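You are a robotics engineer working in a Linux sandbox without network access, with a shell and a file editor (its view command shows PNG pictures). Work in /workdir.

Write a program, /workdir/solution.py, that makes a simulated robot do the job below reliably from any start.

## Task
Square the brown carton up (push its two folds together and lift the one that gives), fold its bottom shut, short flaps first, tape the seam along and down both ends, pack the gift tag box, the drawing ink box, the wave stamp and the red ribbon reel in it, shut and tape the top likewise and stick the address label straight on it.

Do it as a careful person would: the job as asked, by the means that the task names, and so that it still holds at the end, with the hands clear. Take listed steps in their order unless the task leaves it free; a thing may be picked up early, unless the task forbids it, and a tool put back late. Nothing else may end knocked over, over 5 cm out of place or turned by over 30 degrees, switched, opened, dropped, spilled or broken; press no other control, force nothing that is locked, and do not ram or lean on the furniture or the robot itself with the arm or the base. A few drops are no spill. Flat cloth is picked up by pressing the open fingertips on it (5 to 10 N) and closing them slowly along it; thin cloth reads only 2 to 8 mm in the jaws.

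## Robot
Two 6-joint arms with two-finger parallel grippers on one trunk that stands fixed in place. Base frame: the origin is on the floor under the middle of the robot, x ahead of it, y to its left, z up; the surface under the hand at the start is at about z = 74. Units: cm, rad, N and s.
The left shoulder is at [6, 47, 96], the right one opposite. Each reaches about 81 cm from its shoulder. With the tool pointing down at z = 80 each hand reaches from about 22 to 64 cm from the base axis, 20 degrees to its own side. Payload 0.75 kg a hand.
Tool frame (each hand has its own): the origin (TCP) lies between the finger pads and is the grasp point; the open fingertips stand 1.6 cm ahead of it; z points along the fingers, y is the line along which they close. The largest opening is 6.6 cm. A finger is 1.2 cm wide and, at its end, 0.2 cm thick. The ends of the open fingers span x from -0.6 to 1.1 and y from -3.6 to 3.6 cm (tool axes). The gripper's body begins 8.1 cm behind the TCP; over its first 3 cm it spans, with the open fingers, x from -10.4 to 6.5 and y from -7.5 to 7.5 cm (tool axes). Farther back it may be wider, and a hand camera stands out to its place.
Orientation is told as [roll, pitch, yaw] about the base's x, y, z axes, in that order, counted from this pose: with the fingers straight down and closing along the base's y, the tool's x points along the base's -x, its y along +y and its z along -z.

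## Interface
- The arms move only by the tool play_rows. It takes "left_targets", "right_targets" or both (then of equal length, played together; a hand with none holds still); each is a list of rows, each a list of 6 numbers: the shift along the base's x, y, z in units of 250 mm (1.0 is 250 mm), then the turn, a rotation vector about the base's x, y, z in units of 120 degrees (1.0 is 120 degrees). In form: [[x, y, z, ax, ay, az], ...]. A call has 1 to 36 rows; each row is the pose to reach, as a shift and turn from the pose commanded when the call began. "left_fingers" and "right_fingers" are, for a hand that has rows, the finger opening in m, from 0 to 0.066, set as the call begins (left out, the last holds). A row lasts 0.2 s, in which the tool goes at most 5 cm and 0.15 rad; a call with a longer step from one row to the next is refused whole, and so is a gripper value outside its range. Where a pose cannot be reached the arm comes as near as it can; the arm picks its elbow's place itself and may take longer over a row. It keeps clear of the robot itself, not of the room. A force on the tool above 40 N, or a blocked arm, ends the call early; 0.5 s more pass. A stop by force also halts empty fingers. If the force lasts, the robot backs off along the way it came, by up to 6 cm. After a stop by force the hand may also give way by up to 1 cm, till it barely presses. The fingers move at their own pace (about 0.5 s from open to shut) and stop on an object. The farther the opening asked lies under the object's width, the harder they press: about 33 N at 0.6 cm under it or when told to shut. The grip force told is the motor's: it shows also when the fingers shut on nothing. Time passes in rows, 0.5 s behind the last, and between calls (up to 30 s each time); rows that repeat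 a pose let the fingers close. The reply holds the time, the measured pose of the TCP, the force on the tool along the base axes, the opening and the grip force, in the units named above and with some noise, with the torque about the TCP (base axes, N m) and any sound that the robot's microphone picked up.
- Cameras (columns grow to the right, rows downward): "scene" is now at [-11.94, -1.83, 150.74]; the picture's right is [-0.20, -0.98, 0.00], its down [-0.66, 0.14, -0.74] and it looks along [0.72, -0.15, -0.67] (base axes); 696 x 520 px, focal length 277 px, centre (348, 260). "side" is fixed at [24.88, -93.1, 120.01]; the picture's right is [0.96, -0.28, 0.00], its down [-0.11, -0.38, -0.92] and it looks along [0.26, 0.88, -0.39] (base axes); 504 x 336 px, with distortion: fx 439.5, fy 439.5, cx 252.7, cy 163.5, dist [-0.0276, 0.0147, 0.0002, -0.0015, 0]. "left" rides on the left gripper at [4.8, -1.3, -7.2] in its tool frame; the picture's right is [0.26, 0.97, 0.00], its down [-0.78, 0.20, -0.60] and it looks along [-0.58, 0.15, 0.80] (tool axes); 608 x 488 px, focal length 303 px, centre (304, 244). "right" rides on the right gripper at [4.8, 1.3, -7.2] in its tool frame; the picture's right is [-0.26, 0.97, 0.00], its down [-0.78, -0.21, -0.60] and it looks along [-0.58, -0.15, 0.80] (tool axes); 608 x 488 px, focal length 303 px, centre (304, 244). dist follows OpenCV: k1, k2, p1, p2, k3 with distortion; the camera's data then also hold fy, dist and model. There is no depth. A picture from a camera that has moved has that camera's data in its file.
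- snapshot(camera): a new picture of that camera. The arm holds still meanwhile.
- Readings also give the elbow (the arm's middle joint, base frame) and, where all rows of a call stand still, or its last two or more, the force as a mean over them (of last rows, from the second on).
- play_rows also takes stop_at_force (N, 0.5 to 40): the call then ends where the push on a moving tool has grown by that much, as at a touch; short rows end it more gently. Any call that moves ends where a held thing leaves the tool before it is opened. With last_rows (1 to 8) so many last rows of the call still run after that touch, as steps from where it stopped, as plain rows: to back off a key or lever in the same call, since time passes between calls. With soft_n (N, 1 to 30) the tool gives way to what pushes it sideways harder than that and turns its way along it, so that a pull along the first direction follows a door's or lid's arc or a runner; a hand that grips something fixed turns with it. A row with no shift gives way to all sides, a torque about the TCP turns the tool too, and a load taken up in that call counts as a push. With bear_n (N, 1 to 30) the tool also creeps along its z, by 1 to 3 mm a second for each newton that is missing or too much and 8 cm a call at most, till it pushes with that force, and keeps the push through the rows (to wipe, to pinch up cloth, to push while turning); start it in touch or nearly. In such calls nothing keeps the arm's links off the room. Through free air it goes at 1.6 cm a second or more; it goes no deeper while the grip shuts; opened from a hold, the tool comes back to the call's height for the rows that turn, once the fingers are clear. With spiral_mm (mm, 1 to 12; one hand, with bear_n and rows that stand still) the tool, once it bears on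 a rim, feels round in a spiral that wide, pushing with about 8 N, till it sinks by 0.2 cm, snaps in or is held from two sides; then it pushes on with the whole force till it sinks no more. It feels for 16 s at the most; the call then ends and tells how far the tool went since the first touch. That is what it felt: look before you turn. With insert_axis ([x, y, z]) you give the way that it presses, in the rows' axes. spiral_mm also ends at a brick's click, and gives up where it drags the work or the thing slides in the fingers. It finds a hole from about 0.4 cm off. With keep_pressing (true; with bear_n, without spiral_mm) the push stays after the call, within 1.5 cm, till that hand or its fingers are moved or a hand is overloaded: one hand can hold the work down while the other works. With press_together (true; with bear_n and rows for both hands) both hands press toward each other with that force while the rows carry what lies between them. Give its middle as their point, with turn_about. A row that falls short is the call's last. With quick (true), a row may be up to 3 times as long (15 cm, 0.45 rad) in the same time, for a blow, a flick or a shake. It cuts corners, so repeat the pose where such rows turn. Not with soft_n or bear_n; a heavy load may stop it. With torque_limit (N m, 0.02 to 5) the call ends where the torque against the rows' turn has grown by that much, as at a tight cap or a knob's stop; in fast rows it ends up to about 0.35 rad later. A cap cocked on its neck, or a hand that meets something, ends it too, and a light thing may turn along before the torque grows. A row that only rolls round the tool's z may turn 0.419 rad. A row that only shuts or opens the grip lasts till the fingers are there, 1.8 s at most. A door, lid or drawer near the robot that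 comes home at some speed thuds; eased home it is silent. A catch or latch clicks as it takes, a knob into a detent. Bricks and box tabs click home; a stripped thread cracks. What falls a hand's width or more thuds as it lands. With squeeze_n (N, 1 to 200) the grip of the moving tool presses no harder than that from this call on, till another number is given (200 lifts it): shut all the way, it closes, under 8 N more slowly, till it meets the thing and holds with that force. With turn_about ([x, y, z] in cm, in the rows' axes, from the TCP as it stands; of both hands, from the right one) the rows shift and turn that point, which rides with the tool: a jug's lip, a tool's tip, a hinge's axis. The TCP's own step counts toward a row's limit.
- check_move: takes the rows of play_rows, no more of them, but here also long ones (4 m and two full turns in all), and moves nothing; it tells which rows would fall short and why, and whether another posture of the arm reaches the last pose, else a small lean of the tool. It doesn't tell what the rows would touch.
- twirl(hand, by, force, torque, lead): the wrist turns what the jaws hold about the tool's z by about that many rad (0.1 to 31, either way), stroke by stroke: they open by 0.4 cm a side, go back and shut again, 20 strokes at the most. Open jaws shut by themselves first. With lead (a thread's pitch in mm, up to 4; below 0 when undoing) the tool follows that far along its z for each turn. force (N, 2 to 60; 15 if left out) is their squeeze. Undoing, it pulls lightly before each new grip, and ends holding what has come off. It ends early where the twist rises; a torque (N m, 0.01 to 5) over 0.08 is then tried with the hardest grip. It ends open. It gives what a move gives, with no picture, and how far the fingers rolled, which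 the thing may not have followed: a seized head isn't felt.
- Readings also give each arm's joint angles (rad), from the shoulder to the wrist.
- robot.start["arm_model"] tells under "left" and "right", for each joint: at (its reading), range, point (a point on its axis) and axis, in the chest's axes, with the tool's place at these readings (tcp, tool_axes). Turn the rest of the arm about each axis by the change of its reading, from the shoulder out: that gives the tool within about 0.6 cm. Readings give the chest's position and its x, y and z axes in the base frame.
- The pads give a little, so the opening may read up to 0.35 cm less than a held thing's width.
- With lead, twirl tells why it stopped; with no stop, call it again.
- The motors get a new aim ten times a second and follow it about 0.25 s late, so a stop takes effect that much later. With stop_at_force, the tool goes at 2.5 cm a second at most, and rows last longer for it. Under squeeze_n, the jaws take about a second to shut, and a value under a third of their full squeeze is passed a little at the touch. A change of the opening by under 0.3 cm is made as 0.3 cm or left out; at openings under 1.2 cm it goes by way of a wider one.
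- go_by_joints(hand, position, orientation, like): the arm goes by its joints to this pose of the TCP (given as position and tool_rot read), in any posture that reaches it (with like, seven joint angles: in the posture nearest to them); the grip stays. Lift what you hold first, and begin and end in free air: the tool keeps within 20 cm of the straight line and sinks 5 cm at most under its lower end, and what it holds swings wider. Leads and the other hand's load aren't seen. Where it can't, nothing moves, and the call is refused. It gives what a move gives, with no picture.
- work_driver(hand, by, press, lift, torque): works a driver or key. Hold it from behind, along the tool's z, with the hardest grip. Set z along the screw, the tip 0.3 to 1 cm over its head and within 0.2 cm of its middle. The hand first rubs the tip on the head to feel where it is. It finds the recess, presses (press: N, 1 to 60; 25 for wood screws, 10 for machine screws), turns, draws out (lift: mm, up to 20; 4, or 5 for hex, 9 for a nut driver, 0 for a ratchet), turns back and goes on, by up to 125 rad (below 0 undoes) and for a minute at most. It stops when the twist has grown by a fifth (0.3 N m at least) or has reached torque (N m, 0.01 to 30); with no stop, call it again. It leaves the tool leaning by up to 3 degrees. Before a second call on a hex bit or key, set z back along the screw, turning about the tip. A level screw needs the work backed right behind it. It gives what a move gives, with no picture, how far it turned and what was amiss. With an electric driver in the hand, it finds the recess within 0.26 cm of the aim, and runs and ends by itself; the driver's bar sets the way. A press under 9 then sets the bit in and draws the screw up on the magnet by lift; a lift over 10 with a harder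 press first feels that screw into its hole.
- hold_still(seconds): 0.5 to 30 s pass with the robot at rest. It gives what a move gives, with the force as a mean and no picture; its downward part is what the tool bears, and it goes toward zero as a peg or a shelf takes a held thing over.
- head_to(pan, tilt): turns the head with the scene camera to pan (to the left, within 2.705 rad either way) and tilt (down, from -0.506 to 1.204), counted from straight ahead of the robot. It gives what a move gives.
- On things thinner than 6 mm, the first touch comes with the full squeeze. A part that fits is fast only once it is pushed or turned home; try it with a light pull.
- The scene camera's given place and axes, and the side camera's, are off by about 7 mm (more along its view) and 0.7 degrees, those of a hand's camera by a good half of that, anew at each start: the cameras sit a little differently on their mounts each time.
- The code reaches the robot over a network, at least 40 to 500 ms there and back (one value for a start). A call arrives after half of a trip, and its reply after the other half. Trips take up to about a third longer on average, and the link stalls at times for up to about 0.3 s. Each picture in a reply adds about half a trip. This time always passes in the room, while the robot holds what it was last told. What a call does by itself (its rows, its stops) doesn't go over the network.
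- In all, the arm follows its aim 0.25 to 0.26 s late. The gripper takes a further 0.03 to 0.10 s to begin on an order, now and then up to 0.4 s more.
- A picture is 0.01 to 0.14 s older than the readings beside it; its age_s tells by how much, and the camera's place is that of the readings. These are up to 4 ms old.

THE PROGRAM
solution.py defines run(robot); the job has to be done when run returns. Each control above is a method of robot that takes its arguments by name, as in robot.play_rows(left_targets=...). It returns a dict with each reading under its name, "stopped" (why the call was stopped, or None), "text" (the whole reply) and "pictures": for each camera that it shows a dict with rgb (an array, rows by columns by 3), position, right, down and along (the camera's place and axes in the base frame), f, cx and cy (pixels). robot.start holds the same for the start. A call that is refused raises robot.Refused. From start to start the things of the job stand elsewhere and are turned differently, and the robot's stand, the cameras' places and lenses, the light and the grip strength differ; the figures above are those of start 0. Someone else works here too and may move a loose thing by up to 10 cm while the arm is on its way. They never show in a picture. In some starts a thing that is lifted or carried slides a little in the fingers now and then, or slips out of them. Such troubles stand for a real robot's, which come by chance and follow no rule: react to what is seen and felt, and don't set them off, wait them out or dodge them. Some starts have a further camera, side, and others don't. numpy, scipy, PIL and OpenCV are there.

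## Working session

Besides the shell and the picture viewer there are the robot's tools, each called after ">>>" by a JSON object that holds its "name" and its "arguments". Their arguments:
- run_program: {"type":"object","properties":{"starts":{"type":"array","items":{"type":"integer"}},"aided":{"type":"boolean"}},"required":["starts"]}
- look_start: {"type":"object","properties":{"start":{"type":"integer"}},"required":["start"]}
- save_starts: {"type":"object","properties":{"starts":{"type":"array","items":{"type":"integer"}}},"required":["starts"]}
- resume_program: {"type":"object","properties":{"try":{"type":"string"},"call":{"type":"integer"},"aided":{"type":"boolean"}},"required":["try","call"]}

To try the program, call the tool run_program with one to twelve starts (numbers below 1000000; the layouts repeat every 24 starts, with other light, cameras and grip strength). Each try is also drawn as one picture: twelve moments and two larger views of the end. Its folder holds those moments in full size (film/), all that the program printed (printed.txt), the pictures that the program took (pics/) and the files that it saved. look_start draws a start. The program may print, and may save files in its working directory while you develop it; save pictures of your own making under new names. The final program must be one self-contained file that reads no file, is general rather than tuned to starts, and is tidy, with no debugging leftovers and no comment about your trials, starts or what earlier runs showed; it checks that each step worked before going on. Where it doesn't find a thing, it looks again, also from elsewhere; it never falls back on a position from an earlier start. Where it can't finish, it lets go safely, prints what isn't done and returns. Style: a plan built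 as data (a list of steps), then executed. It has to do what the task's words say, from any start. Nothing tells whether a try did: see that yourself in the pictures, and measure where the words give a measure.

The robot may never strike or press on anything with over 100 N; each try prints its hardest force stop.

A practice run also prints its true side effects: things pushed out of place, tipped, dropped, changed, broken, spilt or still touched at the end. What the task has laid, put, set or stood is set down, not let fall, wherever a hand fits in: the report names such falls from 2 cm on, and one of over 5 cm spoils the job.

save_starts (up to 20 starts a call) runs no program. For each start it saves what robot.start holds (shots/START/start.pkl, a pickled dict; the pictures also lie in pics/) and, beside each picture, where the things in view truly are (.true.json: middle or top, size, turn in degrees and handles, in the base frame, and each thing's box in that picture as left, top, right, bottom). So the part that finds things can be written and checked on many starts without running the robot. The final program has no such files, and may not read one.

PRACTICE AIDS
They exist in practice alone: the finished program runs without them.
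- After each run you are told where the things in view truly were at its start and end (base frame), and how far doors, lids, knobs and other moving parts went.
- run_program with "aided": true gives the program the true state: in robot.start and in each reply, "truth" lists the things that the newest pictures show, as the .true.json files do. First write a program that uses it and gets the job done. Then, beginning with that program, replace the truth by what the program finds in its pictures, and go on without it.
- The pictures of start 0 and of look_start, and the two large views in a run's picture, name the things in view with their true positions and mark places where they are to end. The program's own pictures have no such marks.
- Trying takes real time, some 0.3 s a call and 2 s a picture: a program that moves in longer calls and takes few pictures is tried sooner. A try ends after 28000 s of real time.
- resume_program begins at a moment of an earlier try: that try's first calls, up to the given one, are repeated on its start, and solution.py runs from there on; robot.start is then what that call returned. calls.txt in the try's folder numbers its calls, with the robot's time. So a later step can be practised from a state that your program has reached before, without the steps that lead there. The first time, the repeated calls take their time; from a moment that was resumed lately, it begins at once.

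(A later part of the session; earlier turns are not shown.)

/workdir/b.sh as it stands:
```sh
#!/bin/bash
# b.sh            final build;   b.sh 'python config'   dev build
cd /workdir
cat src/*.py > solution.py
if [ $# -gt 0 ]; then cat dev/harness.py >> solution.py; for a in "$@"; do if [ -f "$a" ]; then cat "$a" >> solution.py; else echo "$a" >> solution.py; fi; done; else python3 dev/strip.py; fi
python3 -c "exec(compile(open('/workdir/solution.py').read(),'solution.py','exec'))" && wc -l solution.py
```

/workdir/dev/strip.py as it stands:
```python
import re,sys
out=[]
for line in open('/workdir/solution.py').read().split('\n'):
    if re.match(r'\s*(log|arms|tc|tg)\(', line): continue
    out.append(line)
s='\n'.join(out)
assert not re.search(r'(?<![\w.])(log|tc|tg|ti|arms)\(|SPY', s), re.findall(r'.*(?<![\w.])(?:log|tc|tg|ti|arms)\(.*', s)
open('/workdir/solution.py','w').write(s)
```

```bash
cd /workdir; cp -r src dev/old/src_095; timeout 500 python3 tmp/t.py | tail -3; ./b.sh "EXTRA=inspect"
```

```text
    FEEDER turn the carton over 0.9 ('left', [46.0, -3.0, 85.0])
    FEEDER slide the carton away from the label feeder 0.9 ('left', [48.0, 1.0, 84.0])
ok 934.9999999999995 4 494
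2760 solution.py
```

>>> {"name": "run_program", "arguments": {"starts": [132,126,128,130,133,134,135,136,139,140,142,143], "aided": true}}

```text
start 132: the program ran to its end; ended at 1417 s after 1010 calls; force stops 0; side effects: none; picture: runs/095_start132/film.png
truly, at the start (base frame, cm): brown carton middle [51.1, -13.1, 74.2], turned -98.0 degrees; gift tag box middle [33.9, 15.4, 75.5], turned 96.0 degrees; brown carton inside top [46.7, -12.4, 81.3], turned -98.0 degrees; drawing ink box middle [41.6, 10.5, 76.7], turned 5.0 degrees; wave stamp middle [51.7, 4.8, 75.3], turned -90.0 degrees; red ribbon reel middle [49.3, 17.2, 75.2], turned -8.0 degrees; address label middle [60.3, 10.1, 81.5], turned -84.0 degrees; brown carton back bottom flap middle [40.6, -25.7, 75.1], turned to 0.0 degrees (shut 90.0, open 0.0); brown carton right bottom flap middle [40.5, -28.7, 74.4], turned to -0.0 degrees (shut 90.0, open 0.0); brown carton front bottom flap middle [42.5, -11.8, 74.2], turned to 0.0 degrees (shut 90.0, open 0.0); brown carton left bottom flap middle [43.3, -8.9, 74.8], turned to 0.0 degrees (shut 90.0, open 0.0); brown carton back wall middle [49.1, -26.9, 75.1], turned to 178.0 degrees (shut 90.0, open 0.0); brown carton right wall middle [48.7, -29.9, 74.4], turned to 2.0 degrees (shut 90.0, open 0.0); brown carton left wall middle [51.5, -10.1, 74.8], turned to 2.0 degrees (shut 90.0, open 0.0); brown carton back top flap middle [57.7, -28.1, 75.1], turned to 0.0 degrees (shut 90.0, open 0.0); brown carton right top flap middle [56.9, -31.1, 74.4], turned to -0.0 degrees (shut 90.0, open 0.0)
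truly, at the end (base frame, cm): brown carton middle [45.7, -9.8, 79.2], turned -28.0 degrees; gift tag box middle [36.0, -13.8, 76.2], turned -120.0 degrees; brown carton inside top [42.3, -16.1, 74.8], turned -28.0 degrees; drawing ink box middle [44.0, -12.8, 77.1], turned -28.0 degrees; wave stamp middle [45.7, -21.3, 76.1], turned 61.0 degrees; red ribbon reel middle [40.6, -18.8, 75.5], turned 162.0 degrees; address label middle [43.7, -14.0, 84.5], turned -118.0 degrees; blue tape gun middle [53.3, -48.3, 76.9], turned 13.0 degrees; brown carton back wall middle [39.3, -22.6, 79.2], turned to 91.7 degrees (shut 90.0, open 0.0); brown carton back top flap middle [41.0, -19.5, 84.3], turned to 89.9 degrees (shut 90.0, open 0.0); brown carton right top flap middle [48.3, -19.4, 83.9], turned to 90.0 degrees (shut 90.0, open 0.0); brown carton right wall middle [51.5, -21.0, 79.2], turned to 88.3 degrees (shut 90.0, open 0.0); brown carton left top flap middle [36.7, -13.0, 83.9], turned to 90.0 degrees (shut 90.0, open 0.0); brown carton back bottom flap middle [41.0, -19.5, 74.2], turned to 90.0 degrees (shut 90.0, open 0.0); brown carton front top flap middle [44.0, -12.9, 84.3], turned to 90.3 degrees (shut 90.0, open 0.0)
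truly, parts that move: brown carton back bottom flap turns from 90 (shut) to 0 (open) degrees: 0 at the start, -1.4 to 90.4 on the way, 90 at the end; brown carton right bottom flap turns from 90 (shut) to 0 (open) degrees: -0 at the start, -0 to 152.8 on the way, 89.7 at the end; brown carton front bottom flap turns from 90 (shut) to 0 (open) degrees: 0 at the start, 0 to 90.4 on the way, 90 at the end; brown carton left bottom flap turns from 90 (shut) to 0 (open) degrees: 0 at the start, 0 to 152.4 on the way, 89.7 at the end; brown carton back wall turns from 90 (shut) to 0 (open) degrees: 178 at the start, 45 to 178 on the way, 91.7 at the end; brown carton right wall turns from 90 (shut) to 0 (open) degrees: 2 at the start, 2 to 135 on the way, 88.3 at the end; brown carton left wall turns from 90 (shut) to 0 (open) degrees: 2 at the start, 2 to 135 on the way, 88.3 at the end; brown carton back top flap turns from 90 (shut) to 0 (open) degrees: 0 at the start, -66.7 to 90.4 on the way, 89.9 at the end
All steps are done.
pictures 197 last step: check the label with the hands clear 1010

start 126: the program ran to its end; ended at 1472 s after 1021 calls; force stops 0; side effects: none; picture: runs/095_start126/film.png
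truly, at the start (base frame, cm): gift tag box middle [40.8, 2.2, 75.5], turned -110.0 degrees; brown carton inside top [42.3, -15.5, 81.3], turned -95.0 degrees; drawing ink box middle [40.2, 15.6, 76.7], turned -73.0 degrees; wave stamp middle [52.3, 5.2, 75.3], turned 59.0 degrees; red ribbon reel middle [48.2, 15.3, 75.2], turned -74.0 degrees; address label middle [64.0, 10.6, 81.5], turned -106.0 degrees; brown carton back bottom flap middle [36.9, -29.0, 75.1], turned to 0.0 degrees (shut 90.0, open 0.0); brown carton front bottom flap middle [38.2, -15.1, 74.2], turned to 0.0 degrees (shut 90.0, open 0.0); brown carton left bottom flap middle [38.8, -12.1, 74.8], turned to 0.0 degrees (shut 90.0, open 0.0); brown carton back wall middle [45.5, -29.8, 75.1], turned to 178.0 degrees (shut 90.0, open 0.0); brown carton right bottom flap middle [37.0, -32.1, 74.4], turned to -0.0 degrees (shut 90.0, open 0.0); brown carton left wall middle [47.0, -12.9, 74.8], turned to 2.0 degrees (shut 90.0, open 0.0); brown carton right wall middle [45.2, -32.9, 74.4], turned to 2.0 degrees (shut 90.0, open 0.0); brown carton left top flap middle [55.2, -13.7, 74.8], turned to 0.0 degrees (shut 90.0, open 0.0); brown carton back top flap middle [54.1, -30.6, 75.1], turned to 0.0 degrees (shut 90.0, open 0.0); brown carton front top flap middle [55.4, -16.7, 74.2], turned to 0.0 degrees (shut 90.0, open 0.0)
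truly, at the end (base frame, cm): brown carton middle [46.1, -10.1, 79.2], turned -30.0 degrees; gift tag box middle [36.3, -13.5, 76.2], turned 56.0 degrees; brown carton inside top [42.5, -16.3, 74.8], turned -30.0 degrees; drawing ink box middle [44.4, -12.9, 77.1], turned -32.0 degrees; wave stamp middle [45.4, -20.8, 76.1], turned -120.0 degrees; red ribbon reel middle [40.7, -18.6, 75.7], turned 32.0 degrees; address label middle [44.4, -14.4, 84.6], turned -120.0 degrees; blue tape gun middle [55.0, -50.0, 76.9], turned 31.0 degrees; brown carton back top flap middle [41.1, -19.6, 84.3], turned to 89.8 degrees (shut 90.0, open 0.0); brown carton back wall middle [39.3, -22.7, 79.2], turned to 91.8 degrees (shut 90.0, open 0.0); brown carton right top flap middle [48.4, -19.8, 83.9], turned to 90.3 degrees (shut 90.0, open 0.0); brown carton right wall middle [51.5, -21.5, 79.2], turned to 88.2 degrees (shut 90.0, open 0.0); brown carton left top flap middle [37.0, -13.0, 83.9], turned to 90.0 degrees (shut 90.0, open 0.0); brown carton back bottom flap middle [41.1, -19.6, 74.2], turned to 90.0 degrees (shut 90.0, open 0.0); brown carton front top flap middle [44.3, -13.1, 84.3], turned to 90.3 degrees (shut 90.0, open 0.0)
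truly, parts that move: brown carton back bottom flap turns from 90 (shut) to 0 (open) degrees: 0 at the start, -2.3 to 90.4 on the way, 90 at the end; brown carton front bottom flap turns from 90 (shut) to 0 (open) degrees: 0 at the start, -1.5 to 90.4 on the way, 90 at the end; brown carton left bottom flap turns from 90 (shut) to 0 (open) degrees: 0 at the start, 0 to 154.3 on the way, 89.7 at the end; brown carton back wall turns from 90 (shut) to 0 (open) degrees: 178 at the start, 45 to 178 on the way, 91.8 at the end; brown carton right bottom flap turns from 90 (shut) to 0 (open) degrees: -0 at the start, -0 to 155.9 on the way, 89.7 at the end; brown carton left wall turns from 90 (shut) to 0 (open) degrees: 2 at the start, 2 to 135 on the way, 88.2 at the end; brown carton right wall turns from 90 (shut) to 0 (open) degrees: 2 at the start, 2 to 135 on the way, 88.2 at the end; brown carton left top flap turns from 90 (shut) to 0 (open) degrees: 0 at the start, 0 to 149.8 on the way, 90 at the end
All steps are done.
pictures 192 last step: check the label with the hands clear 1021

start 128: the program ran to its end; ended at 1608 s after 997 calls; force stops 0; side effects: none; picture: runs/095_start128/film.png
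truly, at the start (base frame, cm): brown carton middle [44.3, -17.6, 74.2], turned -93.0 degrees; gift tag box middle [36.8, 7.1, 75.5], turned -90.0 degrees; brown carton inside top [39.9, -17.4, 81.3], turned -93.0 degrees; drawing ink box middle [41.1, 17.4, 76.7], turned -172.0 degrees; wave stamp middle [48.8, -1.2, 75.3], turned 28.0 degrees; red ribbon reel middle [50.9, 6.6, 75.2], turned -94.0 degrees; address label middle [60.3, 13.6, 81.5], turned -90.0 degrees; brown carton front bottom flap middle [35.7, -17.1, 74.2], turned to 0.0 degrees (shut 90.0, open 0.0); brown carton left bottom flap middle [36.2, -14.2, 74.8], turned to 0.0 degrees (shut 90.0, open 0.0); brown carton back bottom flap middle [34.9, -31.1, 75.1], turned to 0.0 degrees (shut 90.0, open 0.0); brown carton left wall middle [44.5, -14.6, 74.8], turned to 2.0 degrees (shut 90.0, open 0.0); brown carton back wall middle [43.6, -31.6, 75.1], turned to 178.0 degrees (shut 90.0, open 0.0); brown carton left top flap middle [52.7, -15.0, 74.8], turned to 0.0 degrees (shut 90.0, open 0.0); brown carton front top flap middle [52.9, -18.1, 74.2], turned to 0.0 degrees (shut 90.0, open 0.0); brown carton back top flap middle [52.2, -32.0, 75.1], turned to 0.0 degrees (shut 90.0, open 0.0); label feeder middle [62.9, 13.6, 77.7], turned -90.0 degrees
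truly, at the end (base frame, cm): brown carton middle [46.3, -10.1, 79.2], turned -30.0 degrees; gift tag box middle [36.7, -13.5, 76.2], turned 61.0 degrees; brown carton inside top [42.7, -16.3, 74.8], turned -30.0 degrees; drawing ink box middle [44.7, -12.5, 77.1], turned -119.0 degrees; wave stamp middle [45.7, -20.6, 76.1], turned -119.0 degrees; red ribbon reel middle [41.3, -18.3, 75.5], turned 101.0 degrees; address label middle [44.6, -14.2, 84.6], turned -120.0 degrees; blue tape gun middle [51.1, -52.5, 76.9], turned 7.0 degrees; brown carton back top flap middle [41.2, -19.5, 84.3], turned to 89.8 degrees (shut 90.0, open 0.0); brown carton back wall middle [39.4, -22.6, 79.2], turned to 91.2 degrees (shut 90.0, open 0.0); brown carton right top flap middle [48.6, -19.7, 83.9], turned to 90.0 degrees (shut 90.0, open 0.0); brown carton right wall middle [51.7, -21.5, 79.2], turned to 88.8 degrees (shut 90.0, open 0.0); label feeder middle [62.9, 13.6, 77.7], turned -89.0 degrees; brown carton left top flap middle [37.2, -13.0, 83.9], turned to 90.0 degrees (shut 90.0, open 0.0); brown carton back bottom flap middle [41.2, -19.5, 74.2], turned to 90.0 degrees (shut 90.0, open 0.0); brown carton front top flap middle [44.6, -13.1, 84.3], turned to 90.3 degrees (shut 90.0, open 0.0)
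truly, parts that move: brown carton front bottom flap turns from 90 (shut) to 0 (open) degrees: 0 at the start, -0.9 to 90.4 on the way, 90 at the end; brown carton left bottom flap turns from 90 (shut) to 0 (open) degrees: 0 at the start, 0 to 154.8 on the way, 89.7 at the end; brown carton back bottom flap turns from 90 (shut) to 0 (open) degrees: 0 at the start, -1.4 to 90.6 on the way, 90 at the end; brown carton left wall turns from 90 (shut) to 0 (open) degrees: 2 at the start, 2 to 135 on the way, 88.8 at the end; brown carton back wall turns from 90 (shut) to 0 (open) degrees: 178 at the start, 45 to 178 on the way, 91.2 at the end; brown carton left top flap turns from 90 (shut) to 0 (open) degrees: 0 at the start, 0 to 150 on the way, 90 at the end; brown carton front top flap turns from 90 (shut) to 0 (open) degrees: 0 at the start, -71.5 to 90.4 on the way, 90.3 at the end; brown carton back top flap turns from 90 (shut) to 0 (open) degrees: 0 at the start, -64.6 to 90.4 on the way, 89.8 at the end
All steps are done.
pictures 196 last step: check the label with the hands clear 997

start 130: the program ran to its end; ended at 1456 s after 1037 calls; force stops 0; side effects: none; picture: runs/095_start130/film.png
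truly, at the start (base frame, cm): brown carton middle [45.2, -12.2, 74.2], turned -98.0 degrees; gift tag box middle [35.0, 7.8, 75.5], turned 63.0 degrees; brown carton inside top [40.8, -11.6, 81.3], turned -98.0 degrees; drawing ink box middle [44.0, 5.8, 76.7], turned 105.0 degrees; wave stamp middle [52.2, 9.1, 75.3], turned -107.0 degrees; red ribbon reel middle [44.5, 16.5, 75.2], turned 88.0 degrees; address label middle [62.5, 11.3, 81.5], turned -108.0 degrees; brown carton left bottom flap middle [37.4, -8.1, 74.8], turned to 0.0 degrees (shut 90.0, open 0.0); brown carton front bottom flap middle [36.6, -11.0, 74.2], turned to 0.0 degrees (shut 90.0, open 0.0); brown carton back bottom flap middle [34.7, -24.9, 75.1], turned to 0.0 degrees (shut 90.0, open 0.0); brown carton left wall middle [45.6, -9.2, 74.8], turned to 2.0 degrees (shut 90.0, open 0.0); brown carton back wall middle [43.2, -26.1, 75.1], turned to 178.0 degrees (shut 90.0, open 0.0); brown carton left top flap middle [53.8, -10.4, 74.8], turned to 0.0 degrees (shut 90.0, open 0.0); brown carton front top flap middle [53.7, -13.4, 74.2], turned to 0.0 degrees (shut 90.0, open 0.0); brown carton back top flap middle [51.8, -27.3, 75.1], turned to 0.0 degrees (shut 90.0, open 0.0); label feeder middle [64.9, 10.5, 77.7], turned -108.0 degrees
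truly, at the end (base frame, cm): brown carton middle [46.3, -9.5, 79.2], turned -29.0 degrees; gift tag box middle [36.2, -12.9, 76.2], turned -117.0 degrees; brown carton inside top [42.8, -15.7, 74.8], turned -29.0 degrees; drawing ink box middle [44.3, -12.5, 77.1], turned 60.0 degrees; wave stamp middle [45.5, -20.4, 76.1], turned 62.0 degrees; red ribbon reel middle [40.5, -17.9, 75.8], turned -153.0 degrees; address label middle [44.1, -13.8, 84.5], turned -119.0 degrees; blue tape gun middle [52.5, -50.7, 76.9], turned 16.0 degrees; brown carton back top flap middle [41.4, -19.1, 84.3], turned to 89.9 degrees (shut 90.0, open 0.0); brown carton back wall middle [39.7, -22.2, 79.2], turned to 91.9 degrees (shut 90.0, open 0.0); brown carton right top flap middle [48.7, -19.1, 83.9], turned to 90.0 degrees (shut 90.0, open 0.0); brown carton right wall middle [51.9, -20.8, 79.2], turned to 88.1 degrees (shut 90.0, open 0.0); brown carton left top flap middle [37.2, -12.5, 83.9], turned to 90.0 degrees (shut 90.0, open 0.0); brown carton back bottom flap middle [41.4, -19.1, 74.2], turned to 90.0 degrees (shut 90.0, open 0.0); brown carton front top flap middle [44.5, -12.6, 84.3], turned to 90.3 degrees (shut 90.0, open 0.0); brown carton left wall middle [34.1, -10.9, 79.2], turned to 88.1 degrees (shut 90.0, open 0.0)
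truly, parts that move: brown carton left bottom flap turns from 90 (shut) to 0 (open) degrees: 0 at the start, 0 to 154.3 on the way, 89.7 at the end; brown carton front bottom flap turns from 90 (shut) to 0 (open) degrees: 0 at the start, 0 to 90.4 on the way, 90 at the end; brown carton back bottom flap turns from 90 (shut) to 0 (open) degrees: 0 at the start, -1.4 to 90.4 on the way, 90 at the end; brown carton left wall turns from 90 (shut) to 0 (open) degrees: 2 at the start, 2 to 135 on the way, 88.1 at the end; brown carton back wall turns from 90 (shut) to 0 (open) degrees: 178 at the start, 45 to 178 on the way, 91.9 at the end; brown carton left top flap turns from 90 (shut) to 0 (open) degrees: 0 at the start, 0 to 149.9 on the way, 90 at the end; brown carton front top flap turns from 90 (shut) to 0 (open) degrees: 0 at the start, -65.1 to 90.4 on the way, 90.3 at the end; brown carton back top flap turns from 90 (shut) to 0 (open) degrees: 0 at the start, -63.5 to 90.4 on the way, 89.9 at the end
Trouble in "move the tape gun aside": stopped in row 2 (right hand): the held thing left the tool; the command
Trouble in "recover": stopped in row 1 (right hand): the held thing left the tool; the commanded pose is now t
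All steps are done.
pictures 200 last step: check the label with the hands clear 1037

start 133: the program ran to its end; ended at 1806 s after 1004 calls; force stops 0; side effects: none; picture: runs/095_start133/film.png
truly, at the start (base frame, cm): brown carton middle [48.0, -14.0, 74.2], turned -90.0 degrees; gift tag box middle [38.0, 5.5, 75.5], turned -86.0 degrees; brown carton inside top [43.5, -14.0, 81.3], turned -90.0 degrees; drawing ink box middle [35.8, 15.1, 76.7], turned -130.0 degrees; wave stamp middle [50.8, 0.7, 75.3], turned 8.0 degrees; red ribbon reel middle [51.4, 12.3, 75.2], turned 149.0 degrees; address label middle [60.5, 9.0, 81.5], turned -90.0 degrees; brown carton back bottom flap middle [39.4, -28.0, 75.1], turned to 0.0 degrees (shut 90.0, open 0.0); brown carton back wall middle [48.0, -28.0, 75.1], turned to 178.0 degrees (shut 90.0, open 0.0); brown carton right bottom flap middle [39.8, -31.0, 74.4], turned to -0.0 degrees (shut 90.0, open 0.0); brown carton right wall middle [48.0, -31.0, 74.4], turned to 2.0 degrees (shut 90.0, open 0.0); brown carton front bottom flap middle [39.4, -14.0, 74.2], turned to 0.0 degrees (shut 90.0, open 0.0); brown carton left bottom flap middle [39.8, -11.0, 74.8], turned to 0.0 degrees (shut 90.0, open 0.0); brown carton back top flap middle [56.6, -28.0, 75.1], turned to 0.0 degrees (shut 90.0, open 0.0); brown carton left wall middle [48.0, -11.0, 74.8], turned to 2.0 degrees (shut 90.0, open 0.0); brown carton right top flap middle [56.2, -31.0, 74.4], turned to -0.0 degrees (shut 90.0, open 0.0)
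truly, at the end (base frame, cm): brown carton middle [45.8, -9.9, 79.2], turned -29.0 degrees; gift tag box middle [35.8, -13.6, 76.2], turned 64.0 degrees; brown carton inside top [42.3, -16.2, 74.8], turned -29.0 degrees; drawing ink box middle [44.2, -13.1, 76.4], turned 59.0 degrees; wave stamp middle [45.5, -21.0, 76.1], turned -117.0 degrees; red ribbon reel middle [40.4, -18.4, 75.7], turned -48.0 degrees; address label middle [43.7, -14.7, 84.5], turned -119.0 degrees; blue tape gun middle [51.6, -49.4, 76.9], turned 9.0 degrees; brown carton back top flap middle [41.1, -19.7, 84.3], turned to 89.8 degrees (shut 90.0, open 0.0); brown carton back wall middle [39.4, -22.8, 79.2], turned to 92.7 degrees (shut 90.0, open 0.0); brown carton right top flap middle [48.3, -19.7, 83.9], turned to 90.7 degrees (shut 90.0, open 0.0); brown carton right wall middle [51.5, -21.3, 79.2], turned to 87.3 degrees (shut 90.0, open 0.0); brown carton left top flap middle [36.8, -13.0, 83.9], turned to 90.0 degrees (shut 90.0, open 0.0); brown carton back bottom flap middle [41.1, -19.7, 74.2], turned to 90.0 degrees (shut 90.0, open 0.0); brown carton front top flap middle [44.0, -13.0, 84.3], turned to 90.3 degrees (shut 90.0, open 0.0)
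truly, parts that move: brown carton back bottom flap turns from 90 (shut) to 0 (open) degrees: 0 at the start, -1.4 to 90.4 on the way, 90 at the end; brown carton back wall turns from 90 (shut) to 0 (open) degrees: 178 at the start, 45 to 178 on the way, 92.7 at the end; brown carton right bottom flap turns from 90 (shut) to 0 (open) degrees: -0 at the start, -0 to 156.1 on the way, 89.7 at the end; brown carton right wall turns from 90 (shut) to 0 (open) degrees: 2 at the start, 2 to 135 on the way, 87.3 at the end; brown carton front bottom flap turns from 90 (shut) to 0 (open) degrees: 0 at the start, 0 to 90.4 on the way, 90 at the end; brown carton left bottom flap turns from 90 (shut) to 0 (open) degrees: 0 at the start, 0 to 152.6 on the way, 89.7 at the end; brown carton back top flap turns from 90 (shut) to 0 (open) degrees: 0 at the start, -58.5 to 90.4 on the way, 89.8 at the end; brown carton left wall turns from 90 (shut) to 0 (open) degrees: 2 at the start, 2 to 135 on the way, 87.3 at the end
Trouble in "move the near goods aside": stopped in row 2 (right hand): the held thing left the tool; the comma
All steps are done.
pictures 194 last step: check the label with the hands clear 1004

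start 134: the program ran to its end; ended at 1452 s after 1069 calls; force stops 0; side effects: none; picture: runs/095_start134/film.png
truly, at the start (base frame, cm): brown carton middle [51.8, -22.5, 74.2], turned -113.0 degrees; gift tag box middle [42.3, -2.1, 75.5], turned 14.0 degrees; brown carton inside top [47.7, -20.8, 81.3], turned -113.0 degrees; drawing ink box middle [43.5, 6.9, 76.7], turned -70.0 degrees; wave stamp middle [52.9, -3.4, 75.3], turned -51.0 degrees; red ribbon reel middle [55.6, 9.9, 75.2], turned -4.0 degrees; address label middle [65.1, 8.4, 81.5], turned -102.0 degrees; brown carton back wall middle [46.5, -35.4, 75.1], turned to 178.0 degrees (shut 90.0, open 0.0); brown carton back bottom flap middle [38.5, -32.1, 75.1], turned to 0.0 degrees (shut 90.0, open 0.0); brown carton right bottom flap middle [37.7, -35.0, 74.4], turned to -0.0 degrees (shut 90.0, open 0.0); brown carton back top flap middle [54.4, -38.7, 75.1], turned to 0.0 degrees (shut 90.0, open 0.0); brown carton front bottom flap middle [43.8, -19.2, 74.2], turned to 0.0 degrees (shut 90.0, open 0.0); brown carton left bottom flap middle [45.4, -16.6, 74.8], turned to 0.0 degrees (shut 90.0, open 0.0); brown carton left wall middle [53.0, -19.7, 74.8], turned to 2.0 degrees (shut 90.0, open 0.0); brown carton front top flap middle [59.8, -25.8, 74.2], turned to 0.0 degrees (shut 90.0, open 0.0); brown carton left top flap middle [60.6, -22.9, 74.8], turned to 0.0 degrees (shut 90.0, open 0.0)
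truly, at the end (base frame, cm): brown carton middle [47.2, -9.7, 79.2], turned -30.0 degrees; gift tag box middle [38.6, -13.3, 76.2], turned -116.0 degrees; brown carton inside top [43.6, -15.9, 74.8], turned -30.0 degrees; drawing ink box middle [45.7, -12.2, 77.1], turned -31.0 degrees; wave stamp middle [46.6, -20.1, 76.1], turned 60.0 degrees; red ribbon reel middle [42.2, -18.0, 75.5], turned 130.0 degrees; address label middle [45.2, -14.0, 84.5], turned -120.0 degrees; blue tape gun middle [54.6, -58.1, 76.9], turned 14.0 degrees; brown carton back wall middle [40.3, -22.3, 79.2], turned to 91.2 degrees (shut 90.0, open 0.0); brown carton back top flap middle [42.1, -19.2, 84.3], turned to 89.9 degrees (shut 90.0, open 0.0); brown carton right top flap middle [49.4, -19.4, 83.9], turned to 90.0 degrees (shut 90.0, open 0.0); brown carton right wall middle [52.6, -21.1, 79.2], turned to 88.8 degrees (shut 90.0, open 0.0); brown carton left top flap middle [38.0, -12.6, 83.9], turned to 90.0 degrees (shut 90.0, open 0.0); brown carton back bottom flap middle [42.1, -19.2, 74.2], turned to 90.0 degrees (shut 90.0, open 0.0)
truly, parts that move: brown carton back wall turns from 90 (shut) to 0 (open) degrees: 178 at the start, 45 to 178 on the way, 91.2 at the end; brown carton back bottom flap turns from 90 (shut) to 0 (open) degrees: 0 at the start, -1.4 to 90.5 on the way, 90 at the end; brown carton right bottom flap turns from 90 (shut) to 0 (open) degrees: -0 at the start, -0 to 156.4 on the way, 89.7 at the end; brown carton back top flap turns from 90 (shut) to 0 (open) degrees: 0 at the start, -65.7 to 90.4 on the way, 89.9 at the end; brown carton front bottom flap turns from 90 (shut) to 0 (open) degrees: 0 at the start, 0 to 90.4 on the way, 90 at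 the end; brown carton left bottom flap turns from 90 (shut) to 0 (open) degrees: 0 at the start, 0 to 154.9 on the way, 89.7 at the end; brown carton left wall turns from 90 (shut) to 0 (open) degrees: 2 at the start, 2 to 135 on the way, 88.8 at the end; brown carton front top flap turns from 90 (shut) to 0 (open) degrees: 0 at the start, -66.1 to 90.4 on the way, 90.3 at the end
All steps are done.
pictures 199 last step: check the label with the hands clear 1069

start 135: the program ran to its end; ended at 1595 s after 1011 calls; force stops 0; side effects: none; picture: runs/095_start135/film.png
truly, at the start (base frame, cm): brown carton middle [48.0, -14.0, 74.2], turned -90.0 degrees; gift tag box middle [38.0, 5.5, 75.5], turned -86.0 degrees; brown carton inside top [43.5, -14.0, 81.3], turned -90.0 degrees; drawing ink box middle [35.2, 16.0, 76.7], turned -173.0 degrees; wave stamp middle [45.4, 3.5, 75.3], turned -100.0 degrees; red ribbon reel middle [51.3, 18.0, 75.2], turned 17.0 degrees; address label middle [60.5, 9.0, 81.5], turned -90.0 degrees; brown carton left bottom flap middle [39.8, -11.0, 74.8], turned to 0.0 degrees (shut 90.0, open 0.0); brown carton front bottom flap middle [39.4, -14.0, 74.2], turned to 0.0 degrees (shut 90.0, open 0.0); brown carton back bottom flap middle [39.4, -28.0, 75.1], turned to 0.0 degrees (shut 90.0, open 0.0); brown carton right bottom flap middle [39.8, -31.0, 74.4], turned to -0.0 degrees (shut 90.0, open 0.0); brown carton left wall middle [48.0, -11.0, 74.8], turned to 2.0 degrees (shut 90.0, open 0.0); brown carton back wall middle [48.0, -28.0, 75.1], turned to 178.0 degrees (shut 90.0, open 0.0); brown carton left top flap middle [56.2, -11.0, 74.8], turned to 0.0 degrees (shut 90.0, open 0.0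); brown carton front top flap middle [56.6, -14.0, 74.2], turned to 0.0 degrees (shut 90.0, open 0.0); brown carton back top flap middle [56.6, -28.0, 75.1], turned to 0.0 degrees (shut 90.0, open 0.0)
truly, at the end (base frame, cm): brown carton middle [46.5, -10.0, 79.2], turned -30.0 degrees; gift tag box middle [36.4, -13.2, 76.2], turned 59.0 degrees; brown carton inside top [43.0, -16.2, 74.8], turned -30.0 degrees; drawing ink box middle [44.5, -13.4, 77.1], turned 149.0 degrees; wave stamp middle [45.5, -20.9, 76.1], turned 60.0 degrees; red ribbon reel middle [40.5, -18.4, 75.8], turned 178.0 degrees; address label middle [44.2, -14.2, 84.5], turned -120.0 degrees; blue tape gun middle [51.6, -49.6, 76.9], turned 10.0 degrees; brown carton back top flap middle [41.3, -19.4, 84.3], turned to 89.7 degrees (shut 90.0, open 0.0); brown carton back wall middle [39.5, -22.5, 79.2], turned to 90.6 degrees (shut 90.0, open 0.0); brown carton right top flap middle [48.8, -19.6, 83.9], turned to 90.0 degrees (shut 90.0, open 0.0); brown carton right wall middle [51.9, -21.3, 79.2], turned to 89.4 degrees (shut 90.0, open 0.0); brown carton left top flap middle [37.3, -12.9, 83.9], turned to 90.0 degrees (shut 90.0, open 0.0); brown carton back bottom flap middle [41.3, -19.4, 74.2], turned to 90.0 degrees (shut 90.0, open 0.0); brown carton front top flap middle [44.8, -13.1, 84.3], turned to 90.3 degrees (shut 90.0, open 0.0)
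truly, parts that move: brown carton left bottom flap turns from 90 (shut) to 0 (open) degrees: 0 at the start, 0 to 150 on the way, 89.7 at the end; brown carton front bottom flap turns from 90 (shut) to 0 (open) degrees: 0 at the start, 0 to 90.4 on the way, 90 at the end; brown carton back bottom flap turns from 90 (shut) to 0 (open) degrees: 0 at the start, -1.4 to 90.4 on the way, 90 at the end; brown carton right bottom flap turns from 90 (shut) to 0 (open) degrees: -0 at the start, -0 to 151.7 on the way, 89.7 at the end; brown carton left wall turns from 90 (shut) to 0 (open) degrees: 2 at the start, 2 to 135 on the way, 89.4 at the end; brown carton back wall turns from 90 (shut) to 0 (open) degrees: 178 at the start, 45 to 178 on the way, 90.6 at the end; brown carton left top flap turns from 90 (shut) to 0 (open) degrees: 0 at the start, 0 to 149.9 on the way, 90 at the end; brown carton front top flap turns from 90 (shut) to 0 (open) degrees: 0 at the start, -67 to 90.4 on the way, 90.3 at the end
Trouble in "tape the top": stopped in row 4 (right hand): the held thing left the tool; the commanded pose is 
All steps are done.
pictures 193 last step: check the label with the hands clear 1011

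start 136: the program ran to its end; ended at 1480 s after 1103 calls; force stops 0; side effects: none; picture: runs/095_start136/film.png
truly, at the start (base frame, cm): brown carton middle [44.0, -8.9, 74.2], turned -96.0 degrees; gift tag box middle [31.6, 12.9, 75.5], turned 161.0 degrees; brown carton inside top [39.6, -8.4, 81.3], turned -96.0 degrees; drawing ink box middle [32.4, 22.5, 76.7], turned 101.0 degrees; wave stamp middle [42.7, 10.4, 75.3], turned 177.0 degrees; red ribbon reel middle [43.6, 17.3, 75.2], turned -77.0 degrees; address label middle [53.5, 11.9, 81.5], turned -104.0 degrees; brown carton back bottom flap middle [33.9, -21.8, 75.1], turned to 0.0 degrees (shut 90.0, open 0.0); brown carton front bottom flap middle [35.4, -7.9, 74.2], turned to 0.0 degrees (shut 90.0, open 0.0); brown carton left bottom flap middle [36.1, -5.0, 74.8], turned to 0.0 degrees (shut 90.0, open 0.0); brown carton right bottom flap middle [34.0, -24.9, 74.4], turned to -0.0 degrees (shut 90.0, open 0.0); brown carton back wall middle [42.5, -22.8, 75.1], turned to 178.0 degrees (shut 90.0, open 0.0); brown carton left wall middle [44.3, -5.9, 74.8], turned to 2.0 degrees (shut 90.0, open 0.0); brown carton right wall middle [42.2, -25.8, 74.4], turned to 2.0 degrees (shut 90.0, open 0.0); brown carton back top flap middle [51.1, -23.7, 75.1], turned to 0.0 degrees (shut 90.0, open 0.0); label feeder middle [56.1, 11.3, 77.7], turned -104.0 degrees
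truly, at the end (base frame, cm): brown carton middle [46.5, -9.8, 79.2], turned -29.0 degrees; gift tag box middle [37.0, -13.1, 76.2], turned -120.0 degrees; brown carton inside top [43.1, -16.1, 74.8], turned -29.0 degrees; drawing ink box middle [44.8, -12.1, 77.1], turned -29.0 degrees; wave stamp middle [47.0, -20.1, 76.1], turned -119.0 degrees; red ribbon reel middle [41.2, -18.7, 75.5], turned 91.0 degrees; address label middle [44.0, -14.0, 84.5], turned -118.0 degrees; blue tape gun middle [50.3, -45.9, 76.9], turned 20.0 degrees; brown carton back wall middle [39.7, -22.5, 79.2], turned to 90.4 degrees (shut 90.0, open 0.0); brown carton back top flap middle [41.4, -19.3, 84.3], turned to 90.1 degrees (shut 90.0, open 0.0); label feeder middle [56.1, 11.3, 77.7], turned -104.0 degrees; brown carton right top flap middle [48.9, -19.3, 83.9], turned to 89.9 degrees (shut 90.0, open 0.0); brown carton right wall middle [52.1, -21.0, 79.2], turned to 89.6 degrees (shut 90.0, open 0.0); brown carton left top flap middle [37.3, -13.0, 83.9], turned to 89.9 degrees (shut 90.0, open 0.0); brown carton back bottom flap middle [41.4, -19.3, 74.2], turned to 90.0 degrees (shut 90.0, open 0.0); brown carton front top flap middle [44.8, -12.9, 84.3], turned to 90.3 degrees (shut 90.0, open 0.0)
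truly, parts that move: brown carton back bottom flap turns from 90 (shut) to 0 (open) degrees: 0 at the start, -1.4 to 90.4 on the way, 90 at the end; brown carton front bottom flap turns from 90 (shut) to 0 (open) degrees: 0 at the start, 0 to 90.4 on the way, 90 at the end; brown carton left bottom flap turns from 90 (shut) to 0 (open) degrees: 0 at the start, 0 to 149.1 on the way, 89.7 at the end; brown carton right bottom flap turns from 90 (shut) to 0 (open) degrees: -0 at the start, -0 to 153.2 on the way, 89.7 at the end; brown carton back wall turns from 90 (shut) to 0 (open) degrees: 178 at the start, 45 to 178 on the way, 90.4 at the end; brown carton left wall turns from 90 (shut) to 0 (open) degrees: 2 at the start, 2 to 135 on the way, 89.6 at the end; brown carton right wall turns from 90 (shut) to 0 (open) degrees: 2 at the start, 2 to 135 on the way, 89.6 at the end; brown carton back top flap turns from 90 (shut) to 0 (open) degrees: 0 at the start, -66.2 to 90.4 on the way, 90.1 at the end
All steps are done.
pictures 200 last step: check the label with the hands clear 1103

start 139: the program ran to its end; ended at 1640 s after 1109 calls; force stops 0; side effects: none; picture: runs/095_start139/film.png
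truly, at the start (base frame, cm): brown carton middle [48.1, -10.2, 74.2], turned -90.0 degrees; gift tag box middle [40.4, 6.3, 75.5], turned -38.0 degrees; brown carton inside top [43.7, -10.2, 81.3], turned -90.0 degrees; drawing ink box middle [42.8, 21.5, 76.7], turned 21.0 degrees; wave stamp middle [56.0, 10.3, 75.3], turned 41.0 degrees; red ribbon reel middle [55.8, 19.6, 75.2], turned -54.0 degrees; address label middle [66.8, 16.0, 81.5], turned -77.0 degrees; brown carton left bottom flap middle [39.9, -7.2, 74.8], turned to 0.0 degrees (shut 90.0, open 0.0); brown carton front bottom flap middle [39.5, -10.2, 74.2], turned to 0.0 degrees (shut 90.0, open 0.0); brown carton back bottom flap middle [39.5, -24.2, 75.1], turned to 0.0 degrees (shut 90.0, open 0.0); brown carton left wall middle [48.1, -7.2, 74.8], turned to 2.0 degrees (shut 90.0, open 0.0); brown carton back wall middle [48.2, -24.2, 75.1], turned to 178.0 degrees (shut 90.0, open 0.0); brown carton left top flap middle [56.3, -7.1, 74.8], turned to 0.0 degrees (shut 90.0, open 0.0); brown carton front top flap middle [56.7, -10.1, 74.2], turned to 0.0 degrees (shut 90.0, open 0.0); brown carton back top flap middle [56.8, -24.1, 75.1], turned to 0.0 degrees (shut 90.0, open 0.0); label feeder middle [69.3, 16.6, 77.7], turned -77.0 degrees
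truly, at the end (base frame, cm): brown carton middle [46.8, -9.9, 79.2], turned -28.0 degrees; gift tag box middle [37.7, -14.0, 76.2], turned 63.0 degrees; brown carton inside top [43.4, -16.2, 74.8], turned -28.0 degrees; drawing ink box middle [45.0, -12.4, 77.1], turned 60.0 degrees; wave stamp middle [47.8, -20.8, 76.1], turned 66.0 degrees; red ribbon reel middle [42.6, -18.7, 75.5], turned 70.0 degrees; address label middle [44.7, -13.4, 84.5], turned -118.0 degrees; brown carton back wall middle [40.4, -22.8, 79.2], turned to 91.6 degrees (shut 90.0, open 0.0); brown carton back top flap middle [42.0, -19.6, 84.3], turned to 89.8 degrees (shut 90.0, open 0.0); blue tape gun middle [59.9, -45.8, 76.9], turned 18.0 degrees; brown carton right top flap middle [49.4, -19.5, 83.9], turned to 90.0 degrees (shut 90.0, open 0.0); brown carton right wall middle [52.6, -21.1, 79.2], turned to 88.4 degrees (shut 90.0, open 0.0); brown carton left top flap middle [37.8, -13.2, 83.9], turned to 90.0 degrees (shut 90.0, open 0.0); brown carton back bottom flap middle [42.0, -19.6, 74.2], turned to 90.0 degrees (shut 90.0, open 0.0); brown carton front top flap middle [45.1, -13.0, 84.3], turned to 90.3 degrees (shut 90.0, open 0.0)
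truly, parts that move: brown carton left bottom flap turns from 90 (shut) to 0 (open) degrees: 0 at the start, 0 to 141.8 on the way, 89.7 at the end; brown carton front bottom flap turns from 90 (shut) to 0 (open) degrees: 0 at the start, -0.3 to 90.4 on the way, 90 at the end; brown carton back bottom flap turns from 90 (shut) to 0 (open) degrees: 0 at the start, -1.4 to 90.4 on the way, 90 at the end; brown carton left wall turns from 90 (shut) to 0 (open) degrees: 2 at the start, 2 to 135 on the way, 88.4 at the end; brown carton back wall turns from 90 (shut) to 0 (open) degrees: 178 at the start, 45 to 178 on the way, 91.6 at the end; brown carton left top flap turns from 90 (shut) to 0 (open) degrees: 0 at the start, 0 to 140.5 on the way, 90 at the end; brown carton front top flap turns from 90 (shut) to 0 (open) degrees: 0 at the start, -66.3 to 90.4 on the way, 90.3 at the end; brown carton back top flap turns from 90 (shut) to 0 (open) degrees: 0 at the start, -71.3 to 90.3 on the way, 89.8 at the end
All steps are done.
pictures 202 last step: check the label with the hands clear 1109

start 140: the program ran to its end; ended at 592 s after 388 calls; force stops 0; side effects: wave stamp was dropped, not set down; wave stamp was let fall 6 cm into its place; picture: runs/095_start140/film.png
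truly, at the start (base frame, cm): gift tag box middle [36.9, 6.4, 75.5], turned 142.0 degrees; brown carton inside top [43.5, -14.0, 81.3], turned -90.0 degrees; drawing ink box middle [35.1, 18.0, 76.7], turned 12.0 degrees; wave stamp middle [48.2, 10.2, 75.3], turned -4.0 degrees; red ribbon reel middle [52.6, 19.2, 75.2], turned -22.0 degrees; address label middle [60.5, 9.0, 81.5], turned -90.0 degrees; brown carton left bottom flap middle [39.8, -11.0, 74.8], turned to 0.0 degrees (shut 90.0, open 0.0); brown carton front bottom flap middle [39.4, -14.0, 74.2], turned to 0.0 degrees (shut 90.0, open 0.0); brown carton back bottom flap middle [39.4, -28.0, 75.1], turned to 0.0 degrees (shut 90.0, open 0.0); brown carton left wall middle [48.0, -11.0, 74.8], turned to 2.0 degrees (shut 90.0, open 0.0); brown carton right bottom flap middle [39.8, -31.0, 74.4], turned to -0.0 degrees (shut 90.0, open 0.0); brown carton back wall middle [48.0, -28.0, 75.1], turned to 178.0 degrees (shut 90.0, open 0.0); brown carton right wall middle [48.0, -31.0, 74.4], turned to 2.0 degrees (shut 90.0, open 0.0); brown carton left top flap middle [56.2, -11.0, 74.8], turned to 0.0 degrees (shut 90.0, open 0.0); brown carton front top flap middle [56.6, -14.0, 74.2], turned to 0.0 degrees (shut 90.0, open 0.0); brown carton back top flap middle [56.6, -28.0, 75.1], turned to 0.0 degrees (shut 90.0, open 0.0)
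truly, at the end (base frame, cm): brown carton middle [41.7, -16.2, 74.2], turned -72.0 degrees; gift tag box middle [48.5, -89.6, 75.5], turned -45.0 degrees; brown carton inside top [37.4, -17.6, 81.4], turned -72.0 degrees; drawing ink box middle [36.5, -78.7, 76.7], turned -45.0 degrees; wave stamp middle [51.3, -13.9, 76.4], turned -94.0 degrees; red ribbon reel middle [35.8, -89.7, 75.2], turned 162.0 degrees; address label middle [60.5, 9.0, 81.5], turned -90.0 degrees; brown carton right bottom flap middle [39.1, -34.9, 74.4], turned to 0.1 degrees (shut 90.0, open 0.0); blue tape gun middle [51.0, -61.9, 76.9], turned -1.0 degrees; brown carton back bottom flap middle [37.8, -32.2, 75.0], turned to 0.0 degrees (shut 90.0, open 0.0); brown carton right wall middle [46.9, -32.4, 74.4], turned to 2.0 degrees (shut 90.0, open 0.0); brown carton back wall middle [46.0, -29.5, 75.1], turned to 178.0 degrees (shut 90.0, open 0.0); brown carton right top flap middle [54.8, -29.8, 74.4], turned to -0.2 degrees (shut 90.0, open 0.0); brown carton back top flap middle [54.2, -26.9, 75.0], turned to 0.6 degrees (shut 90.0, open 0.0); brown carton front bottom flap middle [33.5, -18.9, 74.2], turned to 0.1 degrees (shut 90.0, open 0.0)
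truly, parts that move: brown carton left bottom flap turns from 90 (shut) to 0 (open) degrees: 0 at the start, 0 to 0 on the way, 0 at the end; brown carton front bottom flap turns from 90 (shut) to 0 (open) degrees: 0 at the start, 0 to 0.1 on the way, 0.1 at the end; brown carton back bottom flap turns from 90 (shut) to 0 (open) degrees: 0 at the start, 0 to 0 on the way, 0 at the end; brown carton left wall turns from 90 (shut) to 0 (open) degrees: 2 at the start, 2 to 2 on the way, 2 at the end; brown carton right bottom flap turns from 90 (shut) to 0 (open) degrees: -0 at the start, -0 to 0.1 on the way, 0.1 at the end; brown carton back wall turns from 90 (shut) to 0 (open) degrees: 178 at the start, 178 to 178 on the way, 178 at the end; brown carton right wall turns from 90 (shut) to 0 (open) degrees: 2 at the start, 2 to 2 on the way, 2 at the end; brown carton left top flap turns from 90 (shut) to 0 (open) degrees: 0 at the start, 0 to 0.5 on the way, 0.5 at the end
Trouble in "move the other goods aside": stopped in row 8 (right hand): the held thing left the tool; the comm
Trouble in "move the other goods aside": the wave stamp is not to be seen
Trouble in "move the other goods aside": the wave stamp is not to be seen
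Trouble in "move the other goods aside": the wave stamp is not to be seen
Trouble in "move the other goods aside": the wave stamp is not to be seen
Not done: move the other goods aside; square the carton up; stand it on its top flaps; fold the short bottom f
pictures 93 last step: move the other goods aside 388

start 142: the program ran to its end; ended at 1433 s after 981 calls; force stops 0; side effects: none; picture: runs/095_start142/film.png
truly, at the start (base frame, cm): brown carton middle [45.8, -15.4, 74.2], turned -58.0 degrees; gift tag box middle [44.1, 6.7, 75.5], turned -88.0 degrees; brown carton inside top [42.0, -17.7, 81.3], turned -58.0 degrees; drawing ink box middle [34.7, 8.4, 76.7], turned -77.0 degrees; wave stamp middle [65.3, -12.0, 75.3], turned 44.0 degrees; red ribbon reel middle [39.2, 16.8, 75.2], turned 168.0 degrees; address label middle [61.2, 11.7, 81.5], turned -116.0 degrees; brown carton back bottom flap middle [45.8, -31.8, 75.1], turned to 0.0 degrees (shut 90.0, open 0.0); brown carton right bottom flap middle [47.7, -34.2, 74.4], turned to -0.0 degrees (shut 90.0, open 0.0); brown carton back wall middle [53.1, -27.3, 75.1], turned to 178.0 degrees (shut 90.0, open 0.0); brown carton front bottom flap middle [38.5, -19.9, 74.2], turned to 0.0 degrees (shut 90.0, open 0.0); brown carton right wall middle [54.7, -29.9, 74.4], turned to 2.0 degrees (shut 90.0, open 0.0); brown carton left bottom flap middle [37.2, -17.1, 74.8], turned to 0.0 degrees (shut 90.0, open 0.0); brown carton left wall middle [44.2, -12.8, 74.8], turned to 2.0 degrees (shut 90.0, open 0.0); brown carton back top flap middle [60.5, -22.8, 75.1], turned to 0.0 degrees (shut 90.0, open 0.0); brown carton front top flap middle [53.2, -10.9, 74.2],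 turned to 0.0 degrees (shut 90.0, open 0.0)
truly, at the end (base frame, cm): brown carton middle [45.9, -9.1, 79.2], turned -29.0 degrees; gift tag box middle [35.9, -13.0, 76.2], turned 60.0 degrees; brown carton inside top [42.4, -15.4, 74.8], turned -29.0 degrees; drawing ink box middle [44.4, -12.2, 77.1], turned -118.0 degrees; wave stamp middle [45.0, -20.5, 76.1], turned -118.0 degrees; red ribbon reel middle [40.5, -18.1, 75.7], turned -39.0 degrees; address label middle [44.2, -13.4, 84.5], turned -118.0 degrees; blue tape gun middle [53.3, -53.4, 76.9], turned 4.0 degrees; brown carton back wall middle [39.4, -21.9, 79.2], turned to 91.9 degrees (shut 90.0, open 0.0); brown carton back top flap middle [41.1, -18.8, 84.3], turned to 90.0 degrees (shut 90.0, open 0.0); brown carton right top flap middle [48.4, -18.8, 83.9], turned to 90.0 degrees (shut 90.0, open 0.0); brown carton right wall middle [51.5, -20.4, 79.2], turned to 88.1 degrees (shut 90.0, open 0.0); brown carton left top flap middle [36.9, -12.3, 83.9], turned to 90.0 degrees (shut 90.0, open 0.0); brown carton back bottom flap middle [41.1, -18.8, 74.2], turned to 90.0 degrees (shut 90.0, open 0.0); brown carton left wall middle [33.7, -10.7, 79.2], turned to 88.1 degrees (shut 90.0, open 0.0)
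truly, parts that move: brown carton back bottom flap turns from 90 (shut) to 0 (open) degrees: 0 at the start, -1.4 to 90.4 on the way, 90 at the end; brown carton right bottom flap turns from 90 (shut) to 0 (open) degrees: -0 at the start, -0 to 155.6 on the way, 89.7 at the end; brown carton back wall turns from 90 (shut) to 0 (open) degrees: 178 at the start, 45 to 178 on the way, 91.9 at the end; brown carton front bottom flap turns from 90 (shut) to 0 (open) degrees: 0 at the start, -0.8 to 90.4 on the way, 90 at the end; brown carton right wall turns from 90 (shut) to 0 (open) degrees: 2 at the start, 2 to 135 on the way, 88.1 at the end; brown carton left bottom flap turns from 90 (shut) to 0 (open) degrees: 0 at the start, 0 to 152.6 on the way, 89.7 at the end; brown carton left wall turns from 90 (shut) to 0 (open) degrees: 2 at the start, 2 to 135 on the way, 88.1 at the end; brown carton back top flap turns from 90 (shut) to 0 (open) degrees: 0 at the start, -64.8 to 90.4 on the way, 90 at the end
All steps are done.
pictures 190 last step: check the label with the hands clear 981

start 143: the program ran to its end; ended at 1458 s after 1061 calls; force stops 0; side effects: none; picture: runs/095_start143/film.png
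truly, at the start (base frame, cm): gift tag box middle [40.8, 2.7, 75.5], turned 89.0 degrees; brown carton inside top [48.5, -14.0, 81.3], turned -90.0 degrees; drawing ink box middle [50.7, 15.3, 76.7], turned 165.0 degrees; wave stamp middle [55.1, 1.5, 75.3], turned -175.0 degrees; red ribbon reel middle [53.6, 8.3, 75.2], turned 169.0 degrees; address label middle [65.5, 9.0, 81.5], turned -90.0 degrees; brown carton back bottom flap middle [44.4, -28.0, 75.1], turned to 0.0 degrees (shut 90.0, open 0.0); brown carton front bottom flap middle [44.4, -14.0, 74.2], turned to 0.0 degrees (shut 90.0, open 0.0); brown carton left bottom flap middle [44.8, -11.0, 74.8], turned to 0.0 degrees (shut 90.0, open 0.0); brown carton right bottom flap middle [44.8, -31.0, 74.4], turned to -0.0 degrees (shut 90.0, open 0.0); brown carton back wall middle [53.0, -28.0, 75.1], turned to 178.0 degrees (shut 90.0, open 0.0); brown carton left wall middle [53.0, -11.0, 74.8], turned to 2.0 degrees (shut 90.0, open 0.0); brown carton right wall middle [53.0, -31.0, 74.4], turned to 2.0 degrees (shut 90.0, open 0.0); brown carton back top flap middle [61.6, -28.0, 75.1], turned to 0.0 degrees (shut 90.0, open 0.0); brown carton front top flap middle [61.6, -14.0, 74.2], turned to 0.0 degrees (shut 90.0, open 0.0); brown carton left top flap middle [61.2, -11.0, 74.8], turned to 0.0 degrees (shut 90.0, open 0.0)
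truly, at the end (base frame, cm): brown carton middle [47.4, -10.2, 79.2], turned -28.0 degrees; gift tag box middle [37.9, -14.2, 76.2], turned -117.0 degrees; brown carton inside top [44.0, -16.6, 74.8], turned -28.0 degrees; drawing ink box middle [45.8, -13.4, 77.1], turned 149.0 degrees; wave stamp middle [47.9, -21.9, 76.1], turned 58.0 degrees; red ribbon reel middle [42.5, -19.5, 75.5], turned -38.0 degrees; address label middle [45.3, -14.5, 84.5], turned -118.0 degrees; blue tape gun middle [55.9, -49.3, 76.9], turned 9.0 degrees; brown carton back wall middle [40.7, -22.9, 79.2], turned to 90.2 degrees (shut 90.0, open 0.0); brown carton back top flap middle [42.4, -19.8, 84.3], turned to 89.9 degrees (shut 90.0, open 0.0); brown carton right top flap middle [49.9, -19.7, 83.9], turned to 90.0 degrees (shut 90.0, open 0.0); brown carton left top flap middle [38.2, -13.5, 83.9], turned to 90.0 degrees (shut 90.0, open 0.0); brown carton right wall middle [53.1, -21.3, 79.2], turned to 89.8 degrees (shut 90.0, open 0.0); brown carton back bottom flap middle [42.4, -19.8, 74.2], turned to 90.0 degrees (shut 90.0, open 0.0); brown carton front top flap middle [45.7, -13.4, 84.3], turned to 90.3 degrees (shut 90.0, open 0.0)
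truly, parts that move: brown carton back bottom flap turns from 90 (shut) to 0 (open) degrees: 0 at the start, -1.4 to 90.4 on the way, 90 at the end; brown carton front bottom flap turns from 90 (shut) to 0 (open) degrees: 0 at the start, -1.5 to 90.6 on the way, 90 at the end; brown carton left bottom flap turns from 90 (shut) to 0 (open) degrees: 0 at the start, 0 to 147.6 on the way, 89.7 at the end; brown carton right bottom flap turns from 90 (shut) to 0 (open) degrees: -0 at the start, -0 to 149.7 on the way, 89.7 at the end; brown carton back wall turns from 90 (shut) to 0 (open) degrees: 178 at the start, 45 to 178 on the way, 90.2 at the end; brown carton left wall turns from 90 (shut) to 0 (open) degrees: 2 at the start, 2 to 135 on the way, 89.8 at the end; brown carton right wall turns from 90 (shut) to 0 (open) degrees: 2 at the start, 2 to 135 on the way, 89.8 at the end; brown carton back top flap turns from 90 (shut) to 0 (open) degrees: 0 at the start, -61 to 90.4 on the way, 89.9 at the end
All steps are done.
pictures 195 last step: check the label with the hands clear 1061
```

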